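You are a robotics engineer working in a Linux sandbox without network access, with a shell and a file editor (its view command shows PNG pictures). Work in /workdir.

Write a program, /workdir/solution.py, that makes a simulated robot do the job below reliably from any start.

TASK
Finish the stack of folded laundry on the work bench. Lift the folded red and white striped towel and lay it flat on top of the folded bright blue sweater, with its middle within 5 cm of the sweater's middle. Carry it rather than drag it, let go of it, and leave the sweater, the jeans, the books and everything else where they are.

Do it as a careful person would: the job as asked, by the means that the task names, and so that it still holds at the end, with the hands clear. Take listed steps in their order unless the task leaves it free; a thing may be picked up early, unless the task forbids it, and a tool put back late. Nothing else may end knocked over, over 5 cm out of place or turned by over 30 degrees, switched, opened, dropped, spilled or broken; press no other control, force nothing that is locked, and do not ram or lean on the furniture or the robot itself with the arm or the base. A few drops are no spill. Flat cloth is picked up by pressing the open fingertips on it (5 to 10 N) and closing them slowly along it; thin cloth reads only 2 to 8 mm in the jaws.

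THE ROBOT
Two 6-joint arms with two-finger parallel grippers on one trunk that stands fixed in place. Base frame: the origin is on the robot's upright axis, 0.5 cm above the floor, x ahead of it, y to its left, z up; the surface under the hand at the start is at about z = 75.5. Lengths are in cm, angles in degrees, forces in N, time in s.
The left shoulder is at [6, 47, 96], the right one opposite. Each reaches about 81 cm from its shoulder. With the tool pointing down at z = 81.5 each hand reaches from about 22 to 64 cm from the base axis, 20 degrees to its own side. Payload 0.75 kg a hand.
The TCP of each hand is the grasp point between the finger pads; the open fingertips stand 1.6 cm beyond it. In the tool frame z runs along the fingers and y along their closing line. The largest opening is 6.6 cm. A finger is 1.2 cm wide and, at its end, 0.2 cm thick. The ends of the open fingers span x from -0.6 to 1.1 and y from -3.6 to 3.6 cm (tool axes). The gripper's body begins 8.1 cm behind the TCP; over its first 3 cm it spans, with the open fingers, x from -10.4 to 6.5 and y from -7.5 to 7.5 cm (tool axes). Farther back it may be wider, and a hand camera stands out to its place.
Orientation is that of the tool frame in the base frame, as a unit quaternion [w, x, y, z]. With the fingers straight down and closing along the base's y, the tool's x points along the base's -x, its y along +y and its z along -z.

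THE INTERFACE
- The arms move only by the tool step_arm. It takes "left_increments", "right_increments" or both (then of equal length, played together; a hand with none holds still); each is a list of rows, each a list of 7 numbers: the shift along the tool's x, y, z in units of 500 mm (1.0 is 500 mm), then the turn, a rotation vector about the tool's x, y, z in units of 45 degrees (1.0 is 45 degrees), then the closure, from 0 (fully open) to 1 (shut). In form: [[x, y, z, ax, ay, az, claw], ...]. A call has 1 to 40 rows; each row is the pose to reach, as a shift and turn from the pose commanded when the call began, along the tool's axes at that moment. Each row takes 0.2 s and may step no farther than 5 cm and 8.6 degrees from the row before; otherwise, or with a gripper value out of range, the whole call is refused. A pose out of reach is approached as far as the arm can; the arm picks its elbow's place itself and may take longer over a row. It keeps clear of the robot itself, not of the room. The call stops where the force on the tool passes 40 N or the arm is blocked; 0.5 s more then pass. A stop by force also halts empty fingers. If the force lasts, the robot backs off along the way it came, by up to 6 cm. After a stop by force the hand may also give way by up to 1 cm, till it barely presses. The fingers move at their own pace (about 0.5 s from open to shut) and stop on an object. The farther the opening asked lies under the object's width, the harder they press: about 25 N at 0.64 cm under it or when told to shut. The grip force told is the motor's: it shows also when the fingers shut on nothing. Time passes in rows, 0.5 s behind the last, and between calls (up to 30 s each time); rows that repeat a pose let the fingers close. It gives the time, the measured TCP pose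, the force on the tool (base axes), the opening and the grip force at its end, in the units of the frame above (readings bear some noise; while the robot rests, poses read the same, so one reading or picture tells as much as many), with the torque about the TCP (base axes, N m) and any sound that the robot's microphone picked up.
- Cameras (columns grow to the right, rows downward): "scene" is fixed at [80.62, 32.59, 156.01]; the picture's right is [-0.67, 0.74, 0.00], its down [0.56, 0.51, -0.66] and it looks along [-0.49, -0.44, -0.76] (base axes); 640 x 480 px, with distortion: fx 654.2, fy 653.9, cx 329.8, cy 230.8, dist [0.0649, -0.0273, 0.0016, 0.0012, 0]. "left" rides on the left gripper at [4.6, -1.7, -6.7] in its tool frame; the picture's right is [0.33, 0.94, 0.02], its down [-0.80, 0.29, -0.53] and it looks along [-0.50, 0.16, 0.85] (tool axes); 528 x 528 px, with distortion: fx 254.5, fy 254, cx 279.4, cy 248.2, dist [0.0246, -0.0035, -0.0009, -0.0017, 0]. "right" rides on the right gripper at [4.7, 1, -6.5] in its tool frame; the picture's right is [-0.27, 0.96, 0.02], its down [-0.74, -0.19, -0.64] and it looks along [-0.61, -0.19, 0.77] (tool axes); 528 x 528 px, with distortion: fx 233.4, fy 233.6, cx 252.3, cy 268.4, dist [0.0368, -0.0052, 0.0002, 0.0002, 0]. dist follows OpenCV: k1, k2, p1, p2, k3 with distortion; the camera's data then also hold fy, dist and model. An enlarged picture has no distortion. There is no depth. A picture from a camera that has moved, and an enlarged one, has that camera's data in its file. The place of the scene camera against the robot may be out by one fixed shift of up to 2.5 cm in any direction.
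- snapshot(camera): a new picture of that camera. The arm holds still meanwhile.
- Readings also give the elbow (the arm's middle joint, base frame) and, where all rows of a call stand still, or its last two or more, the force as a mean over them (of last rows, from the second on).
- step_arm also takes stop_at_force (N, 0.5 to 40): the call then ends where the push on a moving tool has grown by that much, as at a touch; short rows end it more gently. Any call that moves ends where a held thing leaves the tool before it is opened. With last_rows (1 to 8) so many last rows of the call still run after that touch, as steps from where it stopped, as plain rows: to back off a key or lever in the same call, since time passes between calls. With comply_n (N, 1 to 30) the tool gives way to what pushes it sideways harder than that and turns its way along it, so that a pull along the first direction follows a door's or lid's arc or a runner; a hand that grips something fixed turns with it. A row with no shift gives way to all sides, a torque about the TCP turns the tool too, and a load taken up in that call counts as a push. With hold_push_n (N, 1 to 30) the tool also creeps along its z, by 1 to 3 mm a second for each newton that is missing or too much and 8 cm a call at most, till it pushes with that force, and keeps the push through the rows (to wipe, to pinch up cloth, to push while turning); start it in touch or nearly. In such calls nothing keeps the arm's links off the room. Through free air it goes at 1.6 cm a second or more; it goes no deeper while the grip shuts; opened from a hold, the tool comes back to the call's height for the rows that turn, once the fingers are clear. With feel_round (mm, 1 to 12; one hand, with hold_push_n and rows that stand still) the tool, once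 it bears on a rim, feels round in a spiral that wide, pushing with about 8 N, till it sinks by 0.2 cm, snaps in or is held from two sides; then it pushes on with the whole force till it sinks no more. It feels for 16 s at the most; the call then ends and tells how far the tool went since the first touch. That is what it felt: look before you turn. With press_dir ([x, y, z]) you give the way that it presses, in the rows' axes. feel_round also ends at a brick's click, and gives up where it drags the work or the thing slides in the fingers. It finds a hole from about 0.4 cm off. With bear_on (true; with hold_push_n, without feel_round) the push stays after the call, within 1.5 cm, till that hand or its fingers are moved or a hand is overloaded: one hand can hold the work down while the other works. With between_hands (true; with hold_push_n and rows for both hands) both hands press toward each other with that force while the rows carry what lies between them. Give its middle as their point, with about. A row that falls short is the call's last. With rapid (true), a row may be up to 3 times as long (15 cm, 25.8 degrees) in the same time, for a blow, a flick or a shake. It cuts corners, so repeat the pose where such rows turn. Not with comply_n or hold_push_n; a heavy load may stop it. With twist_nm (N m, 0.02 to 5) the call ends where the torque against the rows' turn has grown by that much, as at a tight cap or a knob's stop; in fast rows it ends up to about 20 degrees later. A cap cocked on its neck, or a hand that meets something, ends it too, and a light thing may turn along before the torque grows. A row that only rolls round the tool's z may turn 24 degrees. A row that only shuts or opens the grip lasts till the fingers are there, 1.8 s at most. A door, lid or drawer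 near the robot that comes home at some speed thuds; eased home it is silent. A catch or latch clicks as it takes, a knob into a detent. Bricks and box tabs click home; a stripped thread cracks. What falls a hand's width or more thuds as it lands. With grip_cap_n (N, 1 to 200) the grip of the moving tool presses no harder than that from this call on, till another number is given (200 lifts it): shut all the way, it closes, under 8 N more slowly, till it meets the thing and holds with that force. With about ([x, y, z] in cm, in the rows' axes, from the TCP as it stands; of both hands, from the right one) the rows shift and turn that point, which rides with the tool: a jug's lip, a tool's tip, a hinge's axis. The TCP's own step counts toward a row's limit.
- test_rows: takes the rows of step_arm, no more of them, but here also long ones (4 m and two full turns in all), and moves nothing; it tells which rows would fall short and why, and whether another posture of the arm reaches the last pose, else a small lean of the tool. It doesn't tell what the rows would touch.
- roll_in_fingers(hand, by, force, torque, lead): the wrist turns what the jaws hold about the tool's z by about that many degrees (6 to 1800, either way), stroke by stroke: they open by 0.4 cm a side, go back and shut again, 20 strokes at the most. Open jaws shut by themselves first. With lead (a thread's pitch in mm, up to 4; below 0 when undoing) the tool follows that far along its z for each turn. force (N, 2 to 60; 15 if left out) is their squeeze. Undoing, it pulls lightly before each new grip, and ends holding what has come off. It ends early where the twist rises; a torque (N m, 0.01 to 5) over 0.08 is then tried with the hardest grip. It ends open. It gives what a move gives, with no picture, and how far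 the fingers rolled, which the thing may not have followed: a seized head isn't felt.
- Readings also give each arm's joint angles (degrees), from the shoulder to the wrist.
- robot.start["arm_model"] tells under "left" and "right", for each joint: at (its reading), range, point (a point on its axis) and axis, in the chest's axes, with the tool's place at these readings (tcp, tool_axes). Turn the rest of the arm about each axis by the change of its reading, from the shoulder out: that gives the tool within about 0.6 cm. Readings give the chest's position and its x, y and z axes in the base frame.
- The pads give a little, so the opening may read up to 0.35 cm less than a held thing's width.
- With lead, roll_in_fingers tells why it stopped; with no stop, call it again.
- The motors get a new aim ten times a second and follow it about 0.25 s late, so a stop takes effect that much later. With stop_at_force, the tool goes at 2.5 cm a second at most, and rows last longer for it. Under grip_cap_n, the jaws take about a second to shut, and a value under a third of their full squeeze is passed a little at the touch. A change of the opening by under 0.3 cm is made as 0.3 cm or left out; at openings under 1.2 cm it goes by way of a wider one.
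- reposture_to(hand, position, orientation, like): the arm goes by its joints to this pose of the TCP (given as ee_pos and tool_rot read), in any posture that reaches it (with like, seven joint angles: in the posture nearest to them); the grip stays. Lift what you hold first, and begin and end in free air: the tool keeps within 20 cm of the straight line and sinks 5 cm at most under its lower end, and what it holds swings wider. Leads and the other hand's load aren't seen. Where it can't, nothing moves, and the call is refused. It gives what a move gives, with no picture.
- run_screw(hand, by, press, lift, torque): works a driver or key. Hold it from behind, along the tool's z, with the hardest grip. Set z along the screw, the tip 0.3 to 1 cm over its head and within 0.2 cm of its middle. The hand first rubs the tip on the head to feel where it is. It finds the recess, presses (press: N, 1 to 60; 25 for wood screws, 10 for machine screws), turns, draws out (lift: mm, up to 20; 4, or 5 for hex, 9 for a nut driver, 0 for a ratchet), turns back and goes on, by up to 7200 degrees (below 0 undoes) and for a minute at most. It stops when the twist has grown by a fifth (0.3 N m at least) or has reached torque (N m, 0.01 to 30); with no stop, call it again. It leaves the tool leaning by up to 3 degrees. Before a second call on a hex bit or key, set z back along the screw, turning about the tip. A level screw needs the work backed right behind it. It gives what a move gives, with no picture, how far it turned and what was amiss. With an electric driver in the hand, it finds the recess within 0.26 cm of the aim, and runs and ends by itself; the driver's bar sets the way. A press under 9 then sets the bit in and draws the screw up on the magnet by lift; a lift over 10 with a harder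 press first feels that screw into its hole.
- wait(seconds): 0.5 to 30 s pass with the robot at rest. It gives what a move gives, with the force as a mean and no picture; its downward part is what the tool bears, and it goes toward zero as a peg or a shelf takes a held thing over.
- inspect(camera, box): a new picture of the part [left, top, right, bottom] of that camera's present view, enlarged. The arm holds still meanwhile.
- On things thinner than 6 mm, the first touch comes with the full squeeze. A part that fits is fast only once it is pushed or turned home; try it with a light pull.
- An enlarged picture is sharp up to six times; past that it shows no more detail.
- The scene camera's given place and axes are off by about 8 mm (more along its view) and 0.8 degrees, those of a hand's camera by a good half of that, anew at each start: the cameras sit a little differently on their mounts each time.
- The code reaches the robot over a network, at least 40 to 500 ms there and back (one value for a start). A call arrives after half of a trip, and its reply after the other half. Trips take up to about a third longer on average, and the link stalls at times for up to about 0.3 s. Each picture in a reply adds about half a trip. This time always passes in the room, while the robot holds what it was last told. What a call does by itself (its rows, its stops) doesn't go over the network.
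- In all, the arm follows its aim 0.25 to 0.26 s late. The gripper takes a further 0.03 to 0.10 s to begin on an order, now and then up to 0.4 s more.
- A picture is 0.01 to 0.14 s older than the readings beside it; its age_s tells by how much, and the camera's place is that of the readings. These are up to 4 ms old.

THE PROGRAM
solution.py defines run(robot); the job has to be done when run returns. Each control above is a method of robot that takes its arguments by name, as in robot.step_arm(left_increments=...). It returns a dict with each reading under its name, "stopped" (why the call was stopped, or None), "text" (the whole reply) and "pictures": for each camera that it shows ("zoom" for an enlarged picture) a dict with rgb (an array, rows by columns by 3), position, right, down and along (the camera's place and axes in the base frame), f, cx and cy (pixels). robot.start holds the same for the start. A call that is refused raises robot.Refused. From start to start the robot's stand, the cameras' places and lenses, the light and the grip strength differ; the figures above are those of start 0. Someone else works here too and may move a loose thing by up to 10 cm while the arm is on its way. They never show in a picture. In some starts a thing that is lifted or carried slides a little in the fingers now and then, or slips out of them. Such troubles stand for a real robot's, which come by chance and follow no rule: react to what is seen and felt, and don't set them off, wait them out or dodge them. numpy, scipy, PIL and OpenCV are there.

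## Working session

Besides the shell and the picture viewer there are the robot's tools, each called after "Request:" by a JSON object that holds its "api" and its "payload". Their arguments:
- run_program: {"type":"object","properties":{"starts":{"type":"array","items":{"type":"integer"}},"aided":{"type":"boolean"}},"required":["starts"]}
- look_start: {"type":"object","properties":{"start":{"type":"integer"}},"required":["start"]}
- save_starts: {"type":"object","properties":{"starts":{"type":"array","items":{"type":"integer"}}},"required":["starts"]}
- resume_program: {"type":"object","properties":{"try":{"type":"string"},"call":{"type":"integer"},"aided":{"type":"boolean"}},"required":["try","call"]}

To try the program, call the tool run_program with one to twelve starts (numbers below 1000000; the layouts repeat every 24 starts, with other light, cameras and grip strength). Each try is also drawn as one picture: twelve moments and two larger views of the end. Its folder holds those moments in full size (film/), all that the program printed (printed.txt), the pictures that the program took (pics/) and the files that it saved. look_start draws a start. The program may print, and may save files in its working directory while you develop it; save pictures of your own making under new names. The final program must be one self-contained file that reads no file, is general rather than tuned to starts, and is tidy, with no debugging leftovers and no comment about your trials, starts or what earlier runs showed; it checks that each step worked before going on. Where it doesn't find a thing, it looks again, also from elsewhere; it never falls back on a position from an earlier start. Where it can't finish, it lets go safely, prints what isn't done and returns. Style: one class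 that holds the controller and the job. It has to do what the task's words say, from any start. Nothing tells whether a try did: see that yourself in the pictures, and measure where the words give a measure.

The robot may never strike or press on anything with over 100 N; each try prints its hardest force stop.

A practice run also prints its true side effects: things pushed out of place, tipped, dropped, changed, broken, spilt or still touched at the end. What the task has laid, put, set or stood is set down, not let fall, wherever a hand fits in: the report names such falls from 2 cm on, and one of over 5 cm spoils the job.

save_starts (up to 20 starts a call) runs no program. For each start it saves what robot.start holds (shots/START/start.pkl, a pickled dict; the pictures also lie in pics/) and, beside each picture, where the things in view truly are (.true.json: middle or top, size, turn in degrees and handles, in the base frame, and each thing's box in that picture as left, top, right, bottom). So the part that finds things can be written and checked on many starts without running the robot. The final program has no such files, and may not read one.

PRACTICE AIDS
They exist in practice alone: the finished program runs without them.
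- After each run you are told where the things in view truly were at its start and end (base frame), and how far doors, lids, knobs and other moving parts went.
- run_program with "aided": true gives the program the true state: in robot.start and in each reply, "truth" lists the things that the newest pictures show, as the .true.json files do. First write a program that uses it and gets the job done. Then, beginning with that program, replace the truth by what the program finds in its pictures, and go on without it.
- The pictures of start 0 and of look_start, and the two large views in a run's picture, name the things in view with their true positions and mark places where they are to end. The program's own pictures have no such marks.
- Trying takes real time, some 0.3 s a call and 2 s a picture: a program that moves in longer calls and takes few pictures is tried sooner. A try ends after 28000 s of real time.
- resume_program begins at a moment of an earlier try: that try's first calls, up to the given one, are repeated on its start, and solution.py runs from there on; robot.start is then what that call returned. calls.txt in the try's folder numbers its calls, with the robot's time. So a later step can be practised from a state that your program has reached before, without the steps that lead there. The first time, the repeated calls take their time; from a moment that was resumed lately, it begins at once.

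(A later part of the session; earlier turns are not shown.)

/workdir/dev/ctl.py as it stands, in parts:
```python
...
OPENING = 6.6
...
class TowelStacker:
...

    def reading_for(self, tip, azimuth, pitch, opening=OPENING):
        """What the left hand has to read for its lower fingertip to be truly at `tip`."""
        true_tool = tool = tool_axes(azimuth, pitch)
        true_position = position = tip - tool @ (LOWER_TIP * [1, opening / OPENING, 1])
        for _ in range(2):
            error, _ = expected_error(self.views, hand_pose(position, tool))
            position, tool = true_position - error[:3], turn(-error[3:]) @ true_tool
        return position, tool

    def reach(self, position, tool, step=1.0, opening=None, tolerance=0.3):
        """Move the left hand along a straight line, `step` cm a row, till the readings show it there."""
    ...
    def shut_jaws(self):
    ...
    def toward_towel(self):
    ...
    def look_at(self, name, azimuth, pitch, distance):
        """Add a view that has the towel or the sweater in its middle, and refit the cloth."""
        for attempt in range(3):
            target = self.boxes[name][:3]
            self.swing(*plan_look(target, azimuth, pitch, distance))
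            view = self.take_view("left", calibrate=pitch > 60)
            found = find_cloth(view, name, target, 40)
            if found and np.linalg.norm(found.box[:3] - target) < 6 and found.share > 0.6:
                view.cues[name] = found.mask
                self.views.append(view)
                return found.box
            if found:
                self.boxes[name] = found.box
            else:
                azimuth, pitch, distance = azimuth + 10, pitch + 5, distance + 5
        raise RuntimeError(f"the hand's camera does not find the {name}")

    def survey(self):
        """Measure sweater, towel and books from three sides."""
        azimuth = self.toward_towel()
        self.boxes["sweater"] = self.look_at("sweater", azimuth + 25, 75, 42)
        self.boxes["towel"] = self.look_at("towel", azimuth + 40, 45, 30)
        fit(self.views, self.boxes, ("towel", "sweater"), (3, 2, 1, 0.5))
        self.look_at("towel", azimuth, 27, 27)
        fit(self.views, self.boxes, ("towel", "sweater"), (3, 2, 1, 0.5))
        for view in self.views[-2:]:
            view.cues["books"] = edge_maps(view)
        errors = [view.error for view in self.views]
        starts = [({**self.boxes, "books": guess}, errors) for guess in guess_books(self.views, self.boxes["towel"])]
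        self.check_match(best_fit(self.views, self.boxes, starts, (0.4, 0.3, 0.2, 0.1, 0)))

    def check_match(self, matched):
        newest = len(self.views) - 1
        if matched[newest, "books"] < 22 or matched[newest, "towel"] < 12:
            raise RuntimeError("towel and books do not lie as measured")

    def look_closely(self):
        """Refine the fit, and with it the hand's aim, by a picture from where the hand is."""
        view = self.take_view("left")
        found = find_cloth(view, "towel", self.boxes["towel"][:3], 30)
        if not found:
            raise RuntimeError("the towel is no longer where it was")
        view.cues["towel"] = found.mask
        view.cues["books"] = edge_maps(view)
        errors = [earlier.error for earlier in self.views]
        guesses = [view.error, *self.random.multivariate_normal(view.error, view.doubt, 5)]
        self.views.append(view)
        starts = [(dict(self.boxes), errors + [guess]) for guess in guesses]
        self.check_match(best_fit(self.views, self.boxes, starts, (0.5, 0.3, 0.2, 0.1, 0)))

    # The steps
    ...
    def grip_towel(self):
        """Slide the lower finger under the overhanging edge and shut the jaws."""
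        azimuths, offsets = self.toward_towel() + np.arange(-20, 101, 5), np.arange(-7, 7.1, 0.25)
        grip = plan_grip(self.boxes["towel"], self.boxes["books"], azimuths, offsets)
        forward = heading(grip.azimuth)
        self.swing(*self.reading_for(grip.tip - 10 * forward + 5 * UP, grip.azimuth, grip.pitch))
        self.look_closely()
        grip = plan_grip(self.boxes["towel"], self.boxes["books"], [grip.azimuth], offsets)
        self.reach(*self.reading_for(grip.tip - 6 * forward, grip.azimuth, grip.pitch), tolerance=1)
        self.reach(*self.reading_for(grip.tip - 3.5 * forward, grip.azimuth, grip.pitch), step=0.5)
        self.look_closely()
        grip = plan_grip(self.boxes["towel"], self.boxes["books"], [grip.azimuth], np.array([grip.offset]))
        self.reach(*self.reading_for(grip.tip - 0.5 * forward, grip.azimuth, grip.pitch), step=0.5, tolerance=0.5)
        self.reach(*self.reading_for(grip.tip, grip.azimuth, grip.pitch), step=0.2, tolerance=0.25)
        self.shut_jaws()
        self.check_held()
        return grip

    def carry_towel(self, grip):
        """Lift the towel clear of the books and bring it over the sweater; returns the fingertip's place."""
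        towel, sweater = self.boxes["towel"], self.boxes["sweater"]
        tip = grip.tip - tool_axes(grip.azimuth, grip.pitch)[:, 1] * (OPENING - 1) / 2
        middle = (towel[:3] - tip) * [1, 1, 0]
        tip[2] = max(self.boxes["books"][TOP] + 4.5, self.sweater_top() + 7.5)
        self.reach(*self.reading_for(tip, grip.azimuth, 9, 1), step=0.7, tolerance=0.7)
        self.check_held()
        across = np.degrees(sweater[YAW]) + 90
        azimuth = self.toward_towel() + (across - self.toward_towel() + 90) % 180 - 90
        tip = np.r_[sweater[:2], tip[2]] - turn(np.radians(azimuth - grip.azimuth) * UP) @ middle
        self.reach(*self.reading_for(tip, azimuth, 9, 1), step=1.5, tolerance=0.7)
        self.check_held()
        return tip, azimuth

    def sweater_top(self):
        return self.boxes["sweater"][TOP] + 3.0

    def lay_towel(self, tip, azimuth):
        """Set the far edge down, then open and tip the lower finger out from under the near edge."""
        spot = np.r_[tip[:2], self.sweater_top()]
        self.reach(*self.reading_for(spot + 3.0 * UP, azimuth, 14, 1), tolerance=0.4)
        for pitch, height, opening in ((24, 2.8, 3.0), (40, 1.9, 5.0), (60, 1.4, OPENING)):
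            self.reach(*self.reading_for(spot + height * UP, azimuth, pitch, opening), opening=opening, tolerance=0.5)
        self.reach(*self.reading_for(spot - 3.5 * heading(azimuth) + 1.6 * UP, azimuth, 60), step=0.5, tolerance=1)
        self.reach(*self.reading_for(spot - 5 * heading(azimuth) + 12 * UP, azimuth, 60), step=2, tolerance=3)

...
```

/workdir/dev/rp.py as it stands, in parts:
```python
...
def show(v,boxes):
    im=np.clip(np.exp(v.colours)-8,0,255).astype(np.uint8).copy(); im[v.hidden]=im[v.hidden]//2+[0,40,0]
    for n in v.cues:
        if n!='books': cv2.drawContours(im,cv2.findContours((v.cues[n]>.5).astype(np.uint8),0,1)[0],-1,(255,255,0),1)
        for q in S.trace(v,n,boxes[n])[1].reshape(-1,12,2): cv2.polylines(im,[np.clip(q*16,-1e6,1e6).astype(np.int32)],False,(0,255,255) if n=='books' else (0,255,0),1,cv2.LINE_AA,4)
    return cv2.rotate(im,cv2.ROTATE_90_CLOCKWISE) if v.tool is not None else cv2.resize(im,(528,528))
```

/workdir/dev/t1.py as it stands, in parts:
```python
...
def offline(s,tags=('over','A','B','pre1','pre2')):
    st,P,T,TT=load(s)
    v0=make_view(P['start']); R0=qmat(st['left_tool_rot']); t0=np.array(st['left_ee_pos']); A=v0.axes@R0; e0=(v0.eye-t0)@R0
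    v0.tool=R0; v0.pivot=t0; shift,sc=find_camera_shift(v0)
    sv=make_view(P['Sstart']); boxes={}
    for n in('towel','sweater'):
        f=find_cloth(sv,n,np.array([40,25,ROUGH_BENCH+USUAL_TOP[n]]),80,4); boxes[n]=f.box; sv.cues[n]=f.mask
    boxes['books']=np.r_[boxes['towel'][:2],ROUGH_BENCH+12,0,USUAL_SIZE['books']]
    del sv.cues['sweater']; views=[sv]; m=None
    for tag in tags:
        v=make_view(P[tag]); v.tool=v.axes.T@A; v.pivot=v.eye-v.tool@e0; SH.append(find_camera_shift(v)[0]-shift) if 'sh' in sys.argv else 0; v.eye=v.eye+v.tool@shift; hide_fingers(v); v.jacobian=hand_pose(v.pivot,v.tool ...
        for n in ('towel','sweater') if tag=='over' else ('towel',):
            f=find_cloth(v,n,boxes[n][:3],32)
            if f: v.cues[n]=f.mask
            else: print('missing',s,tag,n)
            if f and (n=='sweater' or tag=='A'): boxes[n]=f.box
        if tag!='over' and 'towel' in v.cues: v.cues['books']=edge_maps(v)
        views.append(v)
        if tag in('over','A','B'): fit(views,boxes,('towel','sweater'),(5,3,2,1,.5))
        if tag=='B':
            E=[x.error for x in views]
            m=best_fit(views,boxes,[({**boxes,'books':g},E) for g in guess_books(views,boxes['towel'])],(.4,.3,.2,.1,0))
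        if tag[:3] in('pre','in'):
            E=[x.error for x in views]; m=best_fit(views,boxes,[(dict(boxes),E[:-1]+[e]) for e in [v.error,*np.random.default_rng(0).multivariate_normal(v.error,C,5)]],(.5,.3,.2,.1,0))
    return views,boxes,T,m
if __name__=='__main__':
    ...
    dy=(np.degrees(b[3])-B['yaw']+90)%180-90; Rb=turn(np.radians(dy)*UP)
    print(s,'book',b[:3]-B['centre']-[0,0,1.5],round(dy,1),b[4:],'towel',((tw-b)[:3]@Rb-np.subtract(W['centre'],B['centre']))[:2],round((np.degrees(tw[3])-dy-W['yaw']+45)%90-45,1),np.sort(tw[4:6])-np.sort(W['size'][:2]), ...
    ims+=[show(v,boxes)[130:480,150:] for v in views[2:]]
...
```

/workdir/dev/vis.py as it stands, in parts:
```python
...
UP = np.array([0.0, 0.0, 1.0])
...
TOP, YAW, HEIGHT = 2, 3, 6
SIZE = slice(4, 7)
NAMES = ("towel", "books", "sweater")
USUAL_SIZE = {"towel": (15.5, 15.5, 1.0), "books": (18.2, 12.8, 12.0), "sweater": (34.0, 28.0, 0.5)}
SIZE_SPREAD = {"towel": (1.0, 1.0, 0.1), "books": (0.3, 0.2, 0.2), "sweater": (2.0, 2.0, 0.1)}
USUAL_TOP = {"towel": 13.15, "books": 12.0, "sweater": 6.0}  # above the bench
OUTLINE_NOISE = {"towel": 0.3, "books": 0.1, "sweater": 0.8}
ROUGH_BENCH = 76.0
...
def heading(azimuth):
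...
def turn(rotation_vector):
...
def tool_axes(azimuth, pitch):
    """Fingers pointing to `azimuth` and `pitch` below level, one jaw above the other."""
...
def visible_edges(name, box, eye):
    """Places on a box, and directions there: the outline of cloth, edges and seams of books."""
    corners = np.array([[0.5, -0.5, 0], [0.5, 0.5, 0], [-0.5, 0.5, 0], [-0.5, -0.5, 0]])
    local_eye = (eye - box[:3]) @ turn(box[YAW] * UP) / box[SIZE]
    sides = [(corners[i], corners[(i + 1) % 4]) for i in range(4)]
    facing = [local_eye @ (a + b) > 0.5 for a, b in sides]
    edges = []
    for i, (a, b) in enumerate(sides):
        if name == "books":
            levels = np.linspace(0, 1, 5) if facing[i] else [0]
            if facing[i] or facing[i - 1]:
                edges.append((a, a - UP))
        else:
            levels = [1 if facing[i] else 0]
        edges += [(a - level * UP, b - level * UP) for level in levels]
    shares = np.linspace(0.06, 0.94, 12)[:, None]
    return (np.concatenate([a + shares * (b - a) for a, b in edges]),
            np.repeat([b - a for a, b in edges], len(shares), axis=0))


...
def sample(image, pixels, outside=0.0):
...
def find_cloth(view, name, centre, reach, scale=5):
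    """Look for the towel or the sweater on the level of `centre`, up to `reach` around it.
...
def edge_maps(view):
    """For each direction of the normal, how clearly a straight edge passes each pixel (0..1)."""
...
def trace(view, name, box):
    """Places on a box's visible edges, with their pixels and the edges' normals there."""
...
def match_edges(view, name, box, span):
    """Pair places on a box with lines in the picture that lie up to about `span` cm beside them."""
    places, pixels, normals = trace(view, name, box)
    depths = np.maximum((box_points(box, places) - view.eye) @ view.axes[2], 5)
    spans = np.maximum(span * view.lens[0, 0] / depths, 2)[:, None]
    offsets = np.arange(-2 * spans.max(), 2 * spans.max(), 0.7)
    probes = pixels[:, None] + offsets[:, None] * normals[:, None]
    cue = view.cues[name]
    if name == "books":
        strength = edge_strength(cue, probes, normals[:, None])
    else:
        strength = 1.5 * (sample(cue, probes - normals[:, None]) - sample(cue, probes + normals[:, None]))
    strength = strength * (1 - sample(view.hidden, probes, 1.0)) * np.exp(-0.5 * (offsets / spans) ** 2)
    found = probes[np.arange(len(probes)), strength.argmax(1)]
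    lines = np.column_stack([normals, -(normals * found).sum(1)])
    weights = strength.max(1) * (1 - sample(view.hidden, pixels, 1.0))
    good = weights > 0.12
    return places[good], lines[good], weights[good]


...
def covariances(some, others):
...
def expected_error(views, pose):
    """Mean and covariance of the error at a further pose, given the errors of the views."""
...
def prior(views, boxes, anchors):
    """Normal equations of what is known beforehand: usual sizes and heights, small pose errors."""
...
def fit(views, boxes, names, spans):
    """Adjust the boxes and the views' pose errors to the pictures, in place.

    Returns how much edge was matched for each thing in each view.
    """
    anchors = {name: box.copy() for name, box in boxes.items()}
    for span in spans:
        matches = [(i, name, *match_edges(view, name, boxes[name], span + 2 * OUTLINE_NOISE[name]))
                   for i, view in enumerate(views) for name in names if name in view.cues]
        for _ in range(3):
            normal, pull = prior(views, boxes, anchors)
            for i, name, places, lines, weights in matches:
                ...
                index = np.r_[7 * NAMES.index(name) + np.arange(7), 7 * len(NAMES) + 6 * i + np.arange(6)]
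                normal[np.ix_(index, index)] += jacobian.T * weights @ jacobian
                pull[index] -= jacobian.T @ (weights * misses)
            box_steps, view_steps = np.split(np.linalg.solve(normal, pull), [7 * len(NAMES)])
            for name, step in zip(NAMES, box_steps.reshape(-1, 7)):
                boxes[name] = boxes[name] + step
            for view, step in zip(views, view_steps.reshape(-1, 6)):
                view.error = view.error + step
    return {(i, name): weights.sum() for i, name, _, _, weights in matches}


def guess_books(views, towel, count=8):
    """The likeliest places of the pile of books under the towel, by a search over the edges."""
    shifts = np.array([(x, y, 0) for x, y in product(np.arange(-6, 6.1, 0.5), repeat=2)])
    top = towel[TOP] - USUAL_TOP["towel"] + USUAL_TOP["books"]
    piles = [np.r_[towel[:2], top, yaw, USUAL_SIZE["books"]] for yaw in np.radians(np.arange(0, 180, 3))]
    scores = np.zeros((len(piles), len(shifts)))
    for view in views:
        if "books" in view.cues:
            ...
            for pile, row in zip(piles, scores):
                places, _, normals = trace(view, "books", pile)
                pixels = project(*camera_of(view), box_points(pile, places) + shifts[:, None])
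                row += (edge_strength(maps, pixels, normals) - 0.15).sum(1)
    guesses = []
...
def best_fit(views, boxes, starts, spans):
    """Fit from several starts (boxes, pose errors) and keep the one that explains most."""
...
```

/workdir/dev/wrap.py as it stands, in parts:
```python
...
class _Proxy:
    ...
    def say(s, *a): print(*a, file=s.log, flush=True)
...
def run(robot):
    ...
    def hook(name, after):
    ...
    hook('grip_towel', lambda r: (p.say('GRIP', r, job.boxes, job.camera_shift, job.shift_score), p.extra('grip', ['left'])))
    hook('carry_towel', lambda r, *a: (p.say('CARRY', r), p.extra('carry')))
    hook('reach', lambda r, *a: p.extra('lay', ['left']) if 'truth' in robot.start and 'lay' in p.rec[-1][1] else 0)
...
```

View /workdir/dev/v.png

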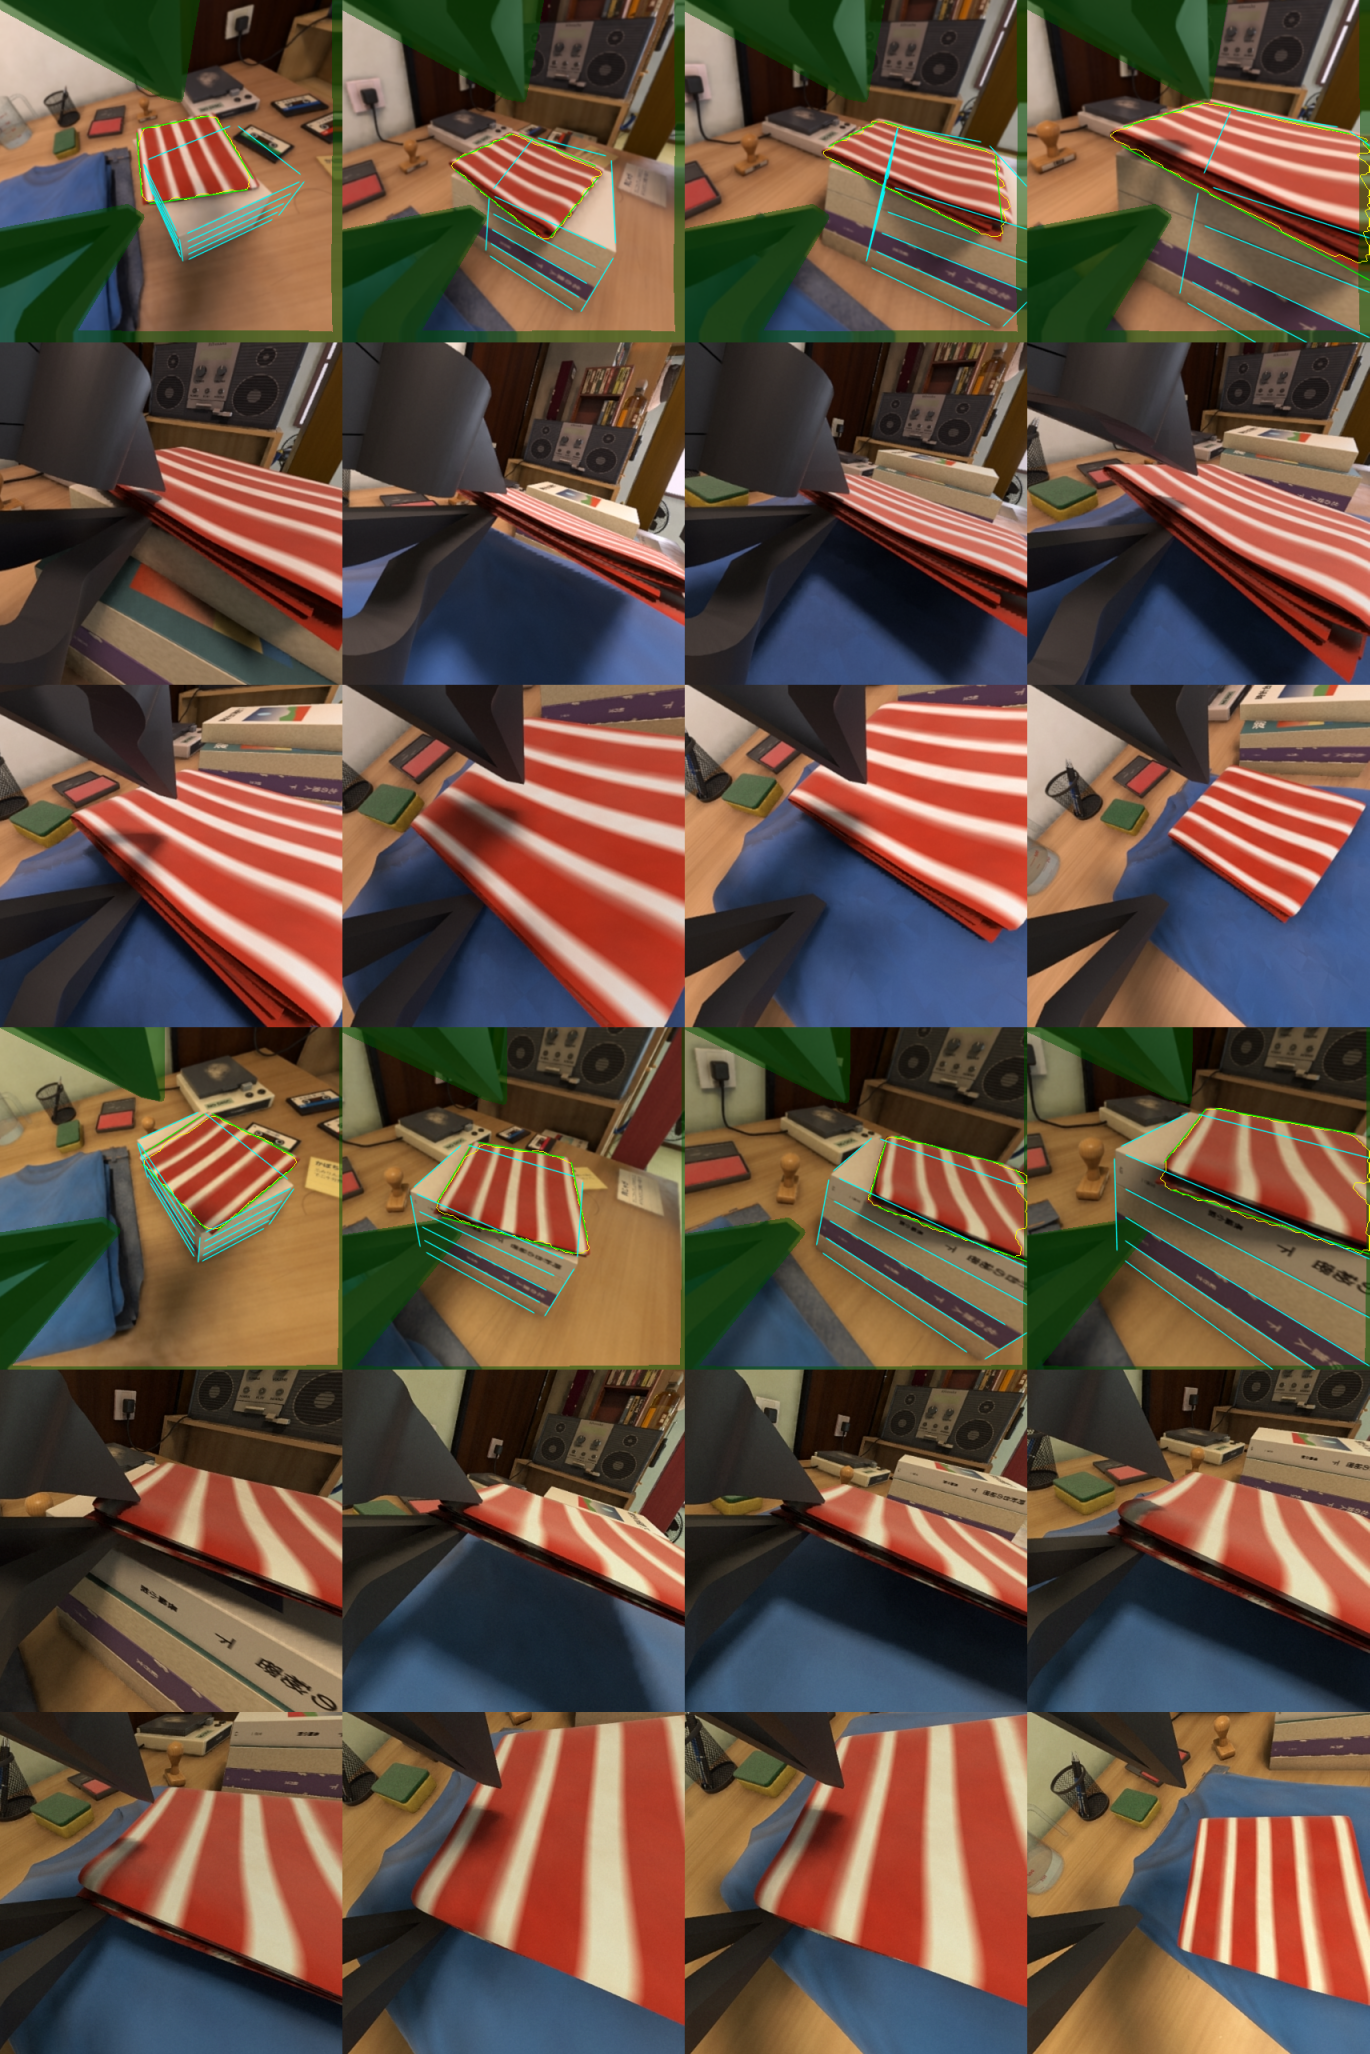

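```bash
cd /workdir; python - <<'E'
s=open('dev/vis.py').read()
s=s.replace('''    shares = np.linspace(0.06, 0.94, 12)[:, None]
    return (np.concatenate([a + shares * (b - a) for a, b in edges]),
            np.repeat([b - a for a, b in edges], len(shares), axis=0))
''','''    counts = [round(np.linalg.norm((b - a) * USUAL_SIZE[name]) / 1.3) for a, b in edges]
    return (np.concatenate([np.linspace(a, b, count + 2)[1:-1] for (a, b), count in zip(edges, counts)]),
            np.repeat([b - a for a, b in edges], counts, axis=0))
''')
s=s.replace('NAMES = ("towel", "books", "sweater")','FITTED = ("towel", "books")').replace('NAMES','FITTED')
s=s.replace(', "sweater": (2.0, 2.0, 0.1)','').replace(', "sweater": 0.8}','}')
s=s.replace('''    towel, books, sweater = np.reshape(rows, (len(FITTED), 7, -1))
    rows += [towel[TOP] - books[TOP], sweater[TOP] - books[TOP] + books[HEIGHT], towel[4] - towel[5]]
    values += [USUAL_TOP["towel"] - USUAL_TOP["books"], USUAL_TOP["sweater"], 0]
    spreads += [0.12, 0.4, 0.6]
''','''    towel, books = np.reshape(rows, (len(FITTED), 7, -1))
    rows += [towel[TOP] - books[TOP], towel[4] - towel[5]]
    values += [USUAL_TOP["towel"] - USUAL_TOP["books"], 0]
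    spreads += [0.12, 0.6]
''')
s=s.replace('''    weights = strength.max(1) * (1 - sample(view.hidden, pixels, 1.0))
    good = weights > 0.12
    return places[good], lines[good], weights[good]
''','''    exposed = sample(view.hidden, pixels, 1.0) < 0.5
    if name == "books":
        exposed &= sample(view.cues["towel"], pixels) < 0.01
    weights = strength.max(1)[exposed]
    return places[exposed], lines[exposed], weights * (weights > 0.12)
''')
s=s.replace("Returns how much edge was matched for each thing in each view.","Returns, for each view and thing, how clearly each exposed place was matched (0..1).").replace("{(i, name): weights.sum() for","{(i, name): weights for")
s=s.replace('''        strain = -prior(views, trial, trial)[1][7 * len(FITTED):] @ errors.ravel()
        results.append((sum(matched.values()) - strain / 2, trial, errors, matched))''','''        strain = errors.ravel() @ np.linalg.solve(covariances(views, views), errors.ravel())
        off_centre = np.linalg.norm((trial["towel"] - trial["books"])[:2])
        merit = sum((weights - 0.2).sum() for weights in matched.values()) - (strain + off_centre ** 2) / 2
        results.append((merit, trial, errors, matched))''')
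s=s.replace("scores = np.zeros((len(piles), len(shifts)))","scores = np.tile(-(shifts ** 2).sum(1) / 2, (len(piles), 1))").replace("normals) - 0.15)","normals) - 0.2)")
open('dev/vis.py','w').write(s)

s=open('dev/ctl.py').read()
s=s.replace('("towel", "sweater"), (3, 2, 1, 0.5))','["towel"], (3, 2, 1, 0.5))')
s=s.replace('''                view.cues[name] = found.mask
                self.views.append(view)
                return found.box
''','''                view.cues[name] = found.mask
                return view, found.box
''')
a=s.index('    def survey'); b=s.index('    def look_closely')
s=s[:a]+'''    def survey(self):
        """Measure sweater, towel and books from three sides."""
        azimuth = self.toward_towel()
        self.overview, self.boxes["sweater"] = self.look_at("sweater", azimuth + 25, 75, 42)
        front, self.boxes["towel"] = self.look_at("towel", azimuth + 40, 45, 30)
        self.views.append(front)
        fit(self.views, self.boxes, ["towel"], (3, 2, 1, 0.5))
        side, _ = self.look_at("towel", azimuth, 27, 27)
        self.views.append(side)
        fit(self.views, self.boxes, ["towel"], (3, 2, 1, 0.5))
        for view in (front, side):
            view.cues["books"] = edge_maps(view)
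        for _ in range(2):
            errors = [view.error for view in self.views]
            starts = [({**self.boxes, "books": books}, errors) for books in guess_books(self.views, self.boxes["towel"])]
            matched = best_fit(self.views, self.boxes, starts, (0.4, 0.3, 0.2, 0.1, 0))
        self.check_match(matched)

    def check_match(self, matched):
        towel, books = (matched[len(self.views) - 1, name] for name in FITTED)
        if towel.sum() < 5 + 0.25 * len(towel) or books.sum() < 10 + 0.2 * len(books):
            raise RuntimeError("towel and books do not lie as measured")

    def measure_sweater(self):
        """Read the sweater's outline from the overview, with the pose error and bench height now known."""
        self.overview.error, _ = expected_error(self.views, self.overview)
        centre = np.r_[self.boxes["sweater"][:2], self.bench() + USUAL_TOP["sweater"]]
        self.boxes["sweater"] = find_cloth(self.overview, "sweater", centre, 40).box

    def bench(self):
        return self.boxes["books"][TOP] - self.boxes["books"][HEIGHT]

'''+s[b:]
s=s.replace('''        towel, sweater = self.boxes["towel"], self.boxes["sweater"]
''','''        self.measure_sweater()
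        towel, sweater = self.boxes["towel"], self.boxes["sweater"]
''').replace('''self.boxes["sweater"][TOP] + 3.0''','self.bench() + 9')
s=s.replace('''        self.shut_jaws()
''','''        self.reach(*self.reading_for(np.r_[grip.tip[:2], self.boxes["books"][TOP]], grip.azimuth, grip.pitch), step=0.4, tolerance=1)
        self.shut_jaws()
''')
s=s.replace('''def reading_for(self, tip, azimuth, pitch, opening=OPENING):''','''def reading_for(self, tip, azimuth, pitch, opening=OPENING, lean=0):''').replace("true_tool = tool = tool_axes(azimuth, pitch)","true_tool = tool = tool_axes(azimuth, pitch) @ turn([0, -np.radians(lean), 0])")
a=s.index('        for pitch, height, opening in'); b=s.index('    def run')
s=s[:a]+'''        for height, *posture in ((2.8, 24, 3.0, 0), (1.9, 40, 5.0, 0), (1.6, 60, OPENING, 5), (1.7, 75, OPENING, 10), (2.3, 90, OPENING, 20)):
            self.reach(*self.reading_for(spot + height * UP, azimuth, *posture), opening=posture[1], tolerance=0.5)
        self.reach(*self.reading_for(spot - 1.5 * heading(azimuth) + 2.6 * UP, azimuth, *posture), step=0.5, tolerance=1)
        self.reach(*self.reading_for(spot - 3 * heading(azimuth) + 12 * UP, azimuth, 75, OPENING, 20), step=2, tolerance=3)

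    def measure_result(self):
        """The distance between the middles of towel and sweater, seen from above."""
        view, sweater = self.look_at("sweater", self.toward_towel() + 25, 75, 42)
        found = find_cloth(view, "towel", np.r_[sweater[:2], self.sweater_top() + 1], 45)
        return np.linalg.norm((found.box - sweater)[:2]) if found else np.inf

'''+s[b:]
open('dev/ctl.py','w').write(s)
s=open('dev/wrap.py').read()
s=s.replace("    hook('carry_towel'","    hook('check_match', lambda r, m: p.say('MATCH', [(k, int(w.sum()), len(w)) for k, w in m.items()]))\n    hook('carry_towel'").replace("p.say('CARRY', r)","p.say('CARRY', r, job.boxes['sweater'])")
open('dev/wrap.py','w').write(s)
for f in ('dev/rp.py','dev/t1.py'):
    s=open(f).read()
    import re
    s=re.sub(r"for q in (S\.)?trace\(v,n,boxes\[n\]\)\[1\]\.reshape.*",lambda m:"for q in "+(m.group(1) or '')+"trace(v,n,boxes[n])[1]: cv2.circle(im,tuple(int(x) for x in np.clip(q*16,-1e6,1e6)),24,(0,255,255) if n=='books' else (0,255,0),-1,cv2.LINE_AA,4)",s)
    open(f,'w').write(s)
s=open('dev/t1.py').read()
a=s.index("        for n in ('towel','sweater') if tag"); b=s.index("    return views,boxes,T,m")
s=s[:a]+'''        if tag=='over': ov=v; continue
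        f=find_cloth(v,'towel',boxes['towel'][:3],32); v.cues['towel']=f.mask
        if tag=='A': boxes['towel']=f.box
        v.cues['books']=edge_maps(v); views.append(v)
        if tag in('A','B'): fit(views,boxes,['towel'],(3,2,1,.5))
        if tag=='B':
          for _ in range(2):
            E=[x.error for x in views]
            m=best_fit(views,boxes,[({**boxes,'books':g},E) for g in guess_books(views,boxes['towel'])],(.4,.3,.2,.1,0))
        if tag[:3] in('pre','in'):
            E=[x.error for x in views]; m=best_fit(views,boxes,[(dict(boxes),E[:-1]+[e]) for e in [v.error,*np.random.default_rng(0).multivariate_normal(v.error,C,5)]],(.5,.3,.2,.1,0))
    ov.error,_=expected_error(views,ov); boxes['sweater']=find_cloth(ov,'sweater',np.r_[boxes['sweater'][:2],boxes['books'][2]-6],40).box
'''+s[b:]
s=s.replace("del sv.cues['sweater']","sv.cues={}").replace("[int(v) for k,v in m.items() if k[1]=='books']","' '.join(f'{int(v.sum())}/{len(v)}' for k,v in m.items())").replace(",round(sw[2]-b[2],1),sw[4:6]","")
open('dev/t1.py','w').write(s)
E
cat dev/vis.py dev/ctl.py dev/wrap.py > solution.py; python -c "import solution"; python dev/t1.py | cut -c1-190
```

```text
0 book [-0.2   0.35 -0.19] 0.2 [18.3  12.7  12.06] towel [-0.62  0.23] 0.1 [-1.55 -1.29] sw [-1.51  0.33] 38/48 47/79 38/48 108/137 37/48 101/135 35/48 82/101 4.7
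1 book [ 1.03  1.47 -0.02] 1.3 [18.26 12.77 11.96] towel [-0.06 -0.08] -0.6 [-0.45 -0.89] sw [-1.6  -0.09] 35/48 70/101 35/48 67/84 35/48 102/130 34/44 89/116 4.8
2 book [0.44 0.48 0.03] 1.9 [18.41 12.81 11.97] towel [-0.13  0.27] -0.6 [-0.87 -1.33] sw [-1.33 -0.13] 37/48 48/75 36/48 110/135 29/38 57/70 25/31 43/51 4.5
3 book [-0.17 -0.31  0.06] 0.0 [18.24 12.79 12.04] towel [-0.3   0.58] -0.2 [-1.47 -1.61] sw [-1.64  0.1 ] 33/48 50/84 37/48 68/77 26/33 47/53 24/31 40/43 4.5
4 book [-0.48 -0.24 -0.32] 0.2 [18.27 12.83 11.94] towel [-0.1   0.16] -0.6 [-0.74 -1.26] sw [-1.04  0.11] 39/48 53/102 38/48 63/77 39/48 69/82 37/48 63/73 4.6
5 book [-0.02  0.2  -0.39] 0.5 [18.22 12.8  11.94] towel [-0.23 -0.02] -0.3 [-0.97 -1.3 ] sw [-1.41  0.11] 38/48 41/68 36/48 93/120 31/41 76/90 27/38 59/69 4.5
6 book [-0.73 -1.2  -0.28] -1.6 [18.18 12.77 12.02] towel [-0.92  0.41] 0.1 [-2.16 -1.91] sw [-1.57  0.02] 36/48 49/83 35/48 59/77 35/43 97/132 30/39 88/112 4.4Traceback (most recent call last):
  File "/workdir/dev/t1.py", line 39, in <module>
    t=time.time(); views,boxes,T,m=offline(s)
                                   ~~~~~~~^^^
  File "/workdir/dev/t1.py", line 24, in offline
    f=find_cloth(v,'towel',boxes['towel'][:3],32); v.cues['towel']=f.mask
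                                                                   ^^^^^^
AttributeError: 'NoneType' object has no attribute 'mask'
```

Request:
{"api": "run_program", "payload": {"starts": [4,9,7], "aided": true}}

```text
start 4: the program crashed; ended at 57 s after 36 calls; force stops 1, the hardest at 40 N; side effects: tea towel is still touched; picture: runs/011_start4/film.png
truly, at the start (base frame, cm): folded tea towel middle [44.3, -12.3, 89.1], turned -96.0 degrees; folded sweater middle [42.8, 15.8, 82.3], turned -90.0 degrees; book middle [42.9, -12.3, 86.8], turned 9.0 degrees; book middle [42.9, -12.3, 83.8], turned 9.0 degrees; book middle [42.9, -12.3, 80.8], turned -171.0 degrees; folded jeans middle [42.8, 11.8, 77.9], turned -90.0 degrees; book middle [42.9, -12.3, 77.8], turned 9.0 degrees; cassette middle [50.7, -32.4, 76.8], turned -158.0 degrees; recipe card middle [28.2, -41.2, 76.4], turned -92.0 degrees; recipe card middle [38.9, -44.3, 76.4], turned -103.0 degrees; disc player play key middle [63.3, -33.7, 80.4], slid to -0.0 (shut 0.0, open 0.2); sponge middle [68.5, 16.1, 78.0]; disc player skip key middle [63.3, -36.6, 80.4], slid to -0.0 (shut 0.0, open 0.2); disc player open catch middle [65.8, -34.2, 81.0], slid to -0.0 (shut 0.0, open 0.6)
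truly, at the end (base frame, cm): folded tea towel middle [41.9, 12.2, 88.3], turned -109.0 degrees; folded sweater middle [42.8, 15.8, 82.3], turned -90.0 degrees; folded jeans middle [42.8, 11.8, 77.9], turned -90.0 degrees; recipe card middle [28.2, -41.2, 76.4], turned -92.0 degrees; book middle [43.0, -12.6, 86.8], turned 10.0 degrees; book middle [42.9, -12.3, 83.8], turned 9.0 degrees; book middle [42.9, -12.3, 80.8], turned -171.0 degrees; sponge middle [68.5, 16.1, 78.0]; book middle [42.9, -12.3, 77.8], turned 9.0 degrees; recipe card middle [38.9, -44.3, 76.4], turned -103.0 degrees; cassette middle [50.7, -32.4, 76.8], turned -158.0 degrees; ink pad middle [75.1, 2.9, 77.1], turned -102.0 degrees; cassette middle [49.8, -48.2, 76.8], turned -82.0 degrees; right bench drawer middle [39.7, -18.7, 64.8], slid to 0.0 (shut 0.0, open 32.0); pen middle [81.7, 16.8, 83.0], turned -84.0 degrees; rubber stamp middle [71.3, -9.8, 80.2], turned -93.0 degrees
truly, parts that move: disc player play key slides from 0 (shut) to 2 (open) mm: -0 at the start, -0 to -0 on the way, -0 at the end; disc player skip key slides from 0 (shut) to 2 (open) mm: -0 at the start, -0 to -0 on the way, -0 at the end; disc player open catch slides from 0 (shut) to 6 (open) mm: -0 at the start, -0 to -0 on the way, -0 at the end; right bench drawer slides from 0 (shut) to 320 (open) mm: 0 at the start, 0 to 0 on the way, 0 at the end
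Traceback (most recent call last):
  File "solution.py", line 792, in run
    try: job.run()
         ~~~~~~~^^
  File "solution.py", line 753, in run
    self.lay_towel(*self.carry_towel(self.grip_towel()))
    ~~~~~~~~~~~~~~^^^^^^^^^^^^^^^^^^^^^^^^^^^^^^^^^^^^^^
  File "solution.py", line 739, in lay_towel
    self.reach(*self.reading_for(spot + height * UP, azimuth, *posture), opening=posture[1], tolerance=0.5)
    ~~~~~~~~~~^^^^^^^^^^^^^^^^^^^^^^^^^^^^^^^^^^^^^^^^^^^^^^^^^^^^^^^^^^^^^^^^^^^^^^^^^^^^^^^^^^^^^^^^^^^^^
  File "solution.py", line 785, in g
    r = f(*a, **k); after(r, *a); return r
  File "solution.py", line 785, in g
    r = f(*a, **k); after(r, *a); return r
  File "solution.py", line 573, in reach
    self.follow(straight_line(self.read_pose(), (position, tool), step, 3), opening)
    ~~~~~~~~~~~^^^^^^^^^^^^^^^^^^^^^^^^^^^^^^^^^^^^^^^^^^^^^^^^^^^^^^^^^^^^^^^^^^^^^
  File "solution.py", line 546, in follow
    self.command([(*aim, width) for aim, width in zip(aims[1:], openings[1:])])
    ~~~~~~~~~~~~^^^^^^^^^^^^^^^^^^^^^^^^^^^^^^^^^^^^^^^^^^^^^^^^^^^^^^^^^^^^^^^
  File "solution.py", line 530, in command
    raise RuntimeError(f"the {hand} arm stopped: {self.readings['stopped']}")
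RuntimeError: the left arm stopped: stopped in row 4 (left hand): the force on the tool passed its limit at 40 N (the readings are from after the stop); the commanded pose is now the measured one

start 9: the program ran to its end; ended at 72 s after 47 calls; force stops 0; side effects: none; picture: runs/011_start9/film.png
truly, at the start (base frame, cm): folded tea towel middle [44.4, -11.5, 88.0], turned -154.0 degrees; folded sweater middle [44.4, 18.5, 81.2], turned -87.0 degrees; book middle [45.4, -10.6, 85.7], turned -164.0 degrees; book middle [45.4, -10.6, 82.7], turned 16.0 degrees; book middle [45.4, -10.6, 79.7], turned -164.0 degrees; book middle [45.4, -10.6, 76.7], turned 16.0 degrees; folded jeans middle [44.6, 14.5, 76.8], turned -87.0 degrees; recipe card middle [42.2, -36.0, 75.3], turned -130.0 degrees; cassette middle [55.3, -28.7, 75.7], turned -147.0 degrees; rubber stamp middle [63.3, -5.0, 79.1], turned -42.0 degrees; recipe card middle [30.2, -43.1, 75.3], turned -81.0 degrees; disc player play key middle [67.1, -30.1, 79.3], slid to -0.0 (shut 0.0, open 0.2)
truly, at the end (base frame, cm): folded tea towel middle [42.1, 15.5, 84.9], turned -159.0 degrees; folded sweater middle [44.4, 18.5, 81.2], turned -87.0 degrees; recipe card middle [30.2, -43.1, 75.3], turned -81.0 degrees; book middle [45.4, -10.6, 85.7], turned -164.0 degrees; recipe card middle [42.2, -36.0, 75.3], turned -130.0 degrees; book middle [45.4, -10.6, 82.7], turned 16.0 degrees; book middle [45.4, -10.6, 79.7], turned -164.0 degrees; folded jeans middle [44.6, 14.5, 76.8], turned -87.0 degrees; book middle [45.4, -10.6, 76.7], turned 16.0 degrees; cassette middle [55.3, -28.7, 75.7], turned -147.0 degrees
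truly, parts that move: disc player play key slides from 0 (shut) to 2 (open) mm: -0 at the start, -0 to -0 on the way, -0 at the end; disc player open catch slides from 0 (shut) to 6 (open) mm: -0 at the start, -0 to -0 on the way, -0 at the end; disc player skip key slides from 0 (shut) to 2 (open) mm: -0 at the start, -0 to -0 on the way, -0 at the end
The towel lies 3.2 cm from the sweater's middle.

start 7: the program crashed; ended at 8 s after 8 calls; force stops 0; side effects: none; picture: runs/011_start7/film.png
truly, at the start (base frame, cm): folded tea towel middle [54.7, -22.9, 89.6], turned 119.0 degrees; folded sweater middle [50.8, 5.9, 82.8], turned -84.0 degrees; folded jeans middle [51.2, 2.0, 78.4], turned -84.0 degrees; recipe card middle [40.2, -56.4, 76.9], turned -89.0 degrees; book middle [53.9, -23.3, 87.3], turned -173.0 degrees; book middle [53.9, -23.3, 84.3], turned 7.0 degrees; left bench drawer middle [45.2, 32.0, 65.3], slid to 0.0 (shut 0.0, open 32.0); book middle [53.9, -23.3, 81.3], turned -173.0 degrees; book middle [53.9, -23.3, 78.3], turned 7.0 degrees
truly, at the end (base frame, cm): folded tea towel middle [54.7, -22.9, 89.6], turned 119.0 degrees; folded sweater middle [50.8, 5.9, 82.8], turned -84.0 degrees; book middle [53.9, -23.3, 87.3], turned -173.0 degrees; book middle [53.9, -23.3, 84.3], turned 7.0 degrees; book middle [53.9, -23.3, 81.3], turned -173.0 degrees; folded jeans middle [51.2, 2.0, 78.4], turned -84.0 degrees; book middle [53.9, -23.3, 78.3], turned 7.0 degrees; rubber stamp middle [76.5, -22.8, 80.7], turned -131.0 degrees; fabric mist bottle middle [59.0, -87.1, 120.0], turned -94.0 degrees; right bench drawer middle [51.2, -28.7, 65.3], slid to 0.0 (shut 0.0, open 32.0); cassette middle [61.7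, -39.9, 77.3], turned -101.0 degrees; recipe card middle [40.2, -56.4, 76.9], turned -89.0 degrees; sponge middle [80.9, 6.8, 78.4]; recipe card middle [47.7, -46.7, 76.9], turned -64.0 degrees; boxed cassette middle [66.2, -91.2, 118.7], turned -174.0 degrees; disc player play key middle [76.1, -41.3, 80.9], slid to -0.0 (shut 0.0, open 0.2)
truly, parts that move: left bench drawer slides from 0 (shut) to 320 (open) mm: 0 at the start, 0 to 0 on the way, 0 at the end; right bench drawer slides from 0 (shut) to 320 (open) mm: 0 at the start, 0 to 0 on the way, 0 at the end; eject key slides from 0 (shut) to 8 (open) mm: -0 at the start, -0 to -0 on the way, -0 at the end; disc player play key slides from 0 (shut) to 2 (open) mm: -0 at the start, -0 to -0 on the way, -0 at the end
Traceback (most recent call last):
  File "solution.py", line 792, in run
    try: job.run()
         ~~~~~~~^^
  File "solution.py", line 753, in run
    self.lay_towel(*self.carry_towel(self.grip_towel()))
                                     ~~~~~~~~~~~~~~~^^
  File "solution.py", line 785, in g
    r = f(*a, **k); after(r, *a); return r
  File "solution.py", line 699, in grip_towel
    grip = plan_grip(self.boxes["towel"], self.boxes["books"], azimuths, offsets)
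  File "solution.py", line 480, in plan_grip
    raise RuntimeError("no overhanging edge of the towel is within reach")
RuntimeError: no overhanging edge of the towel is within reach
```

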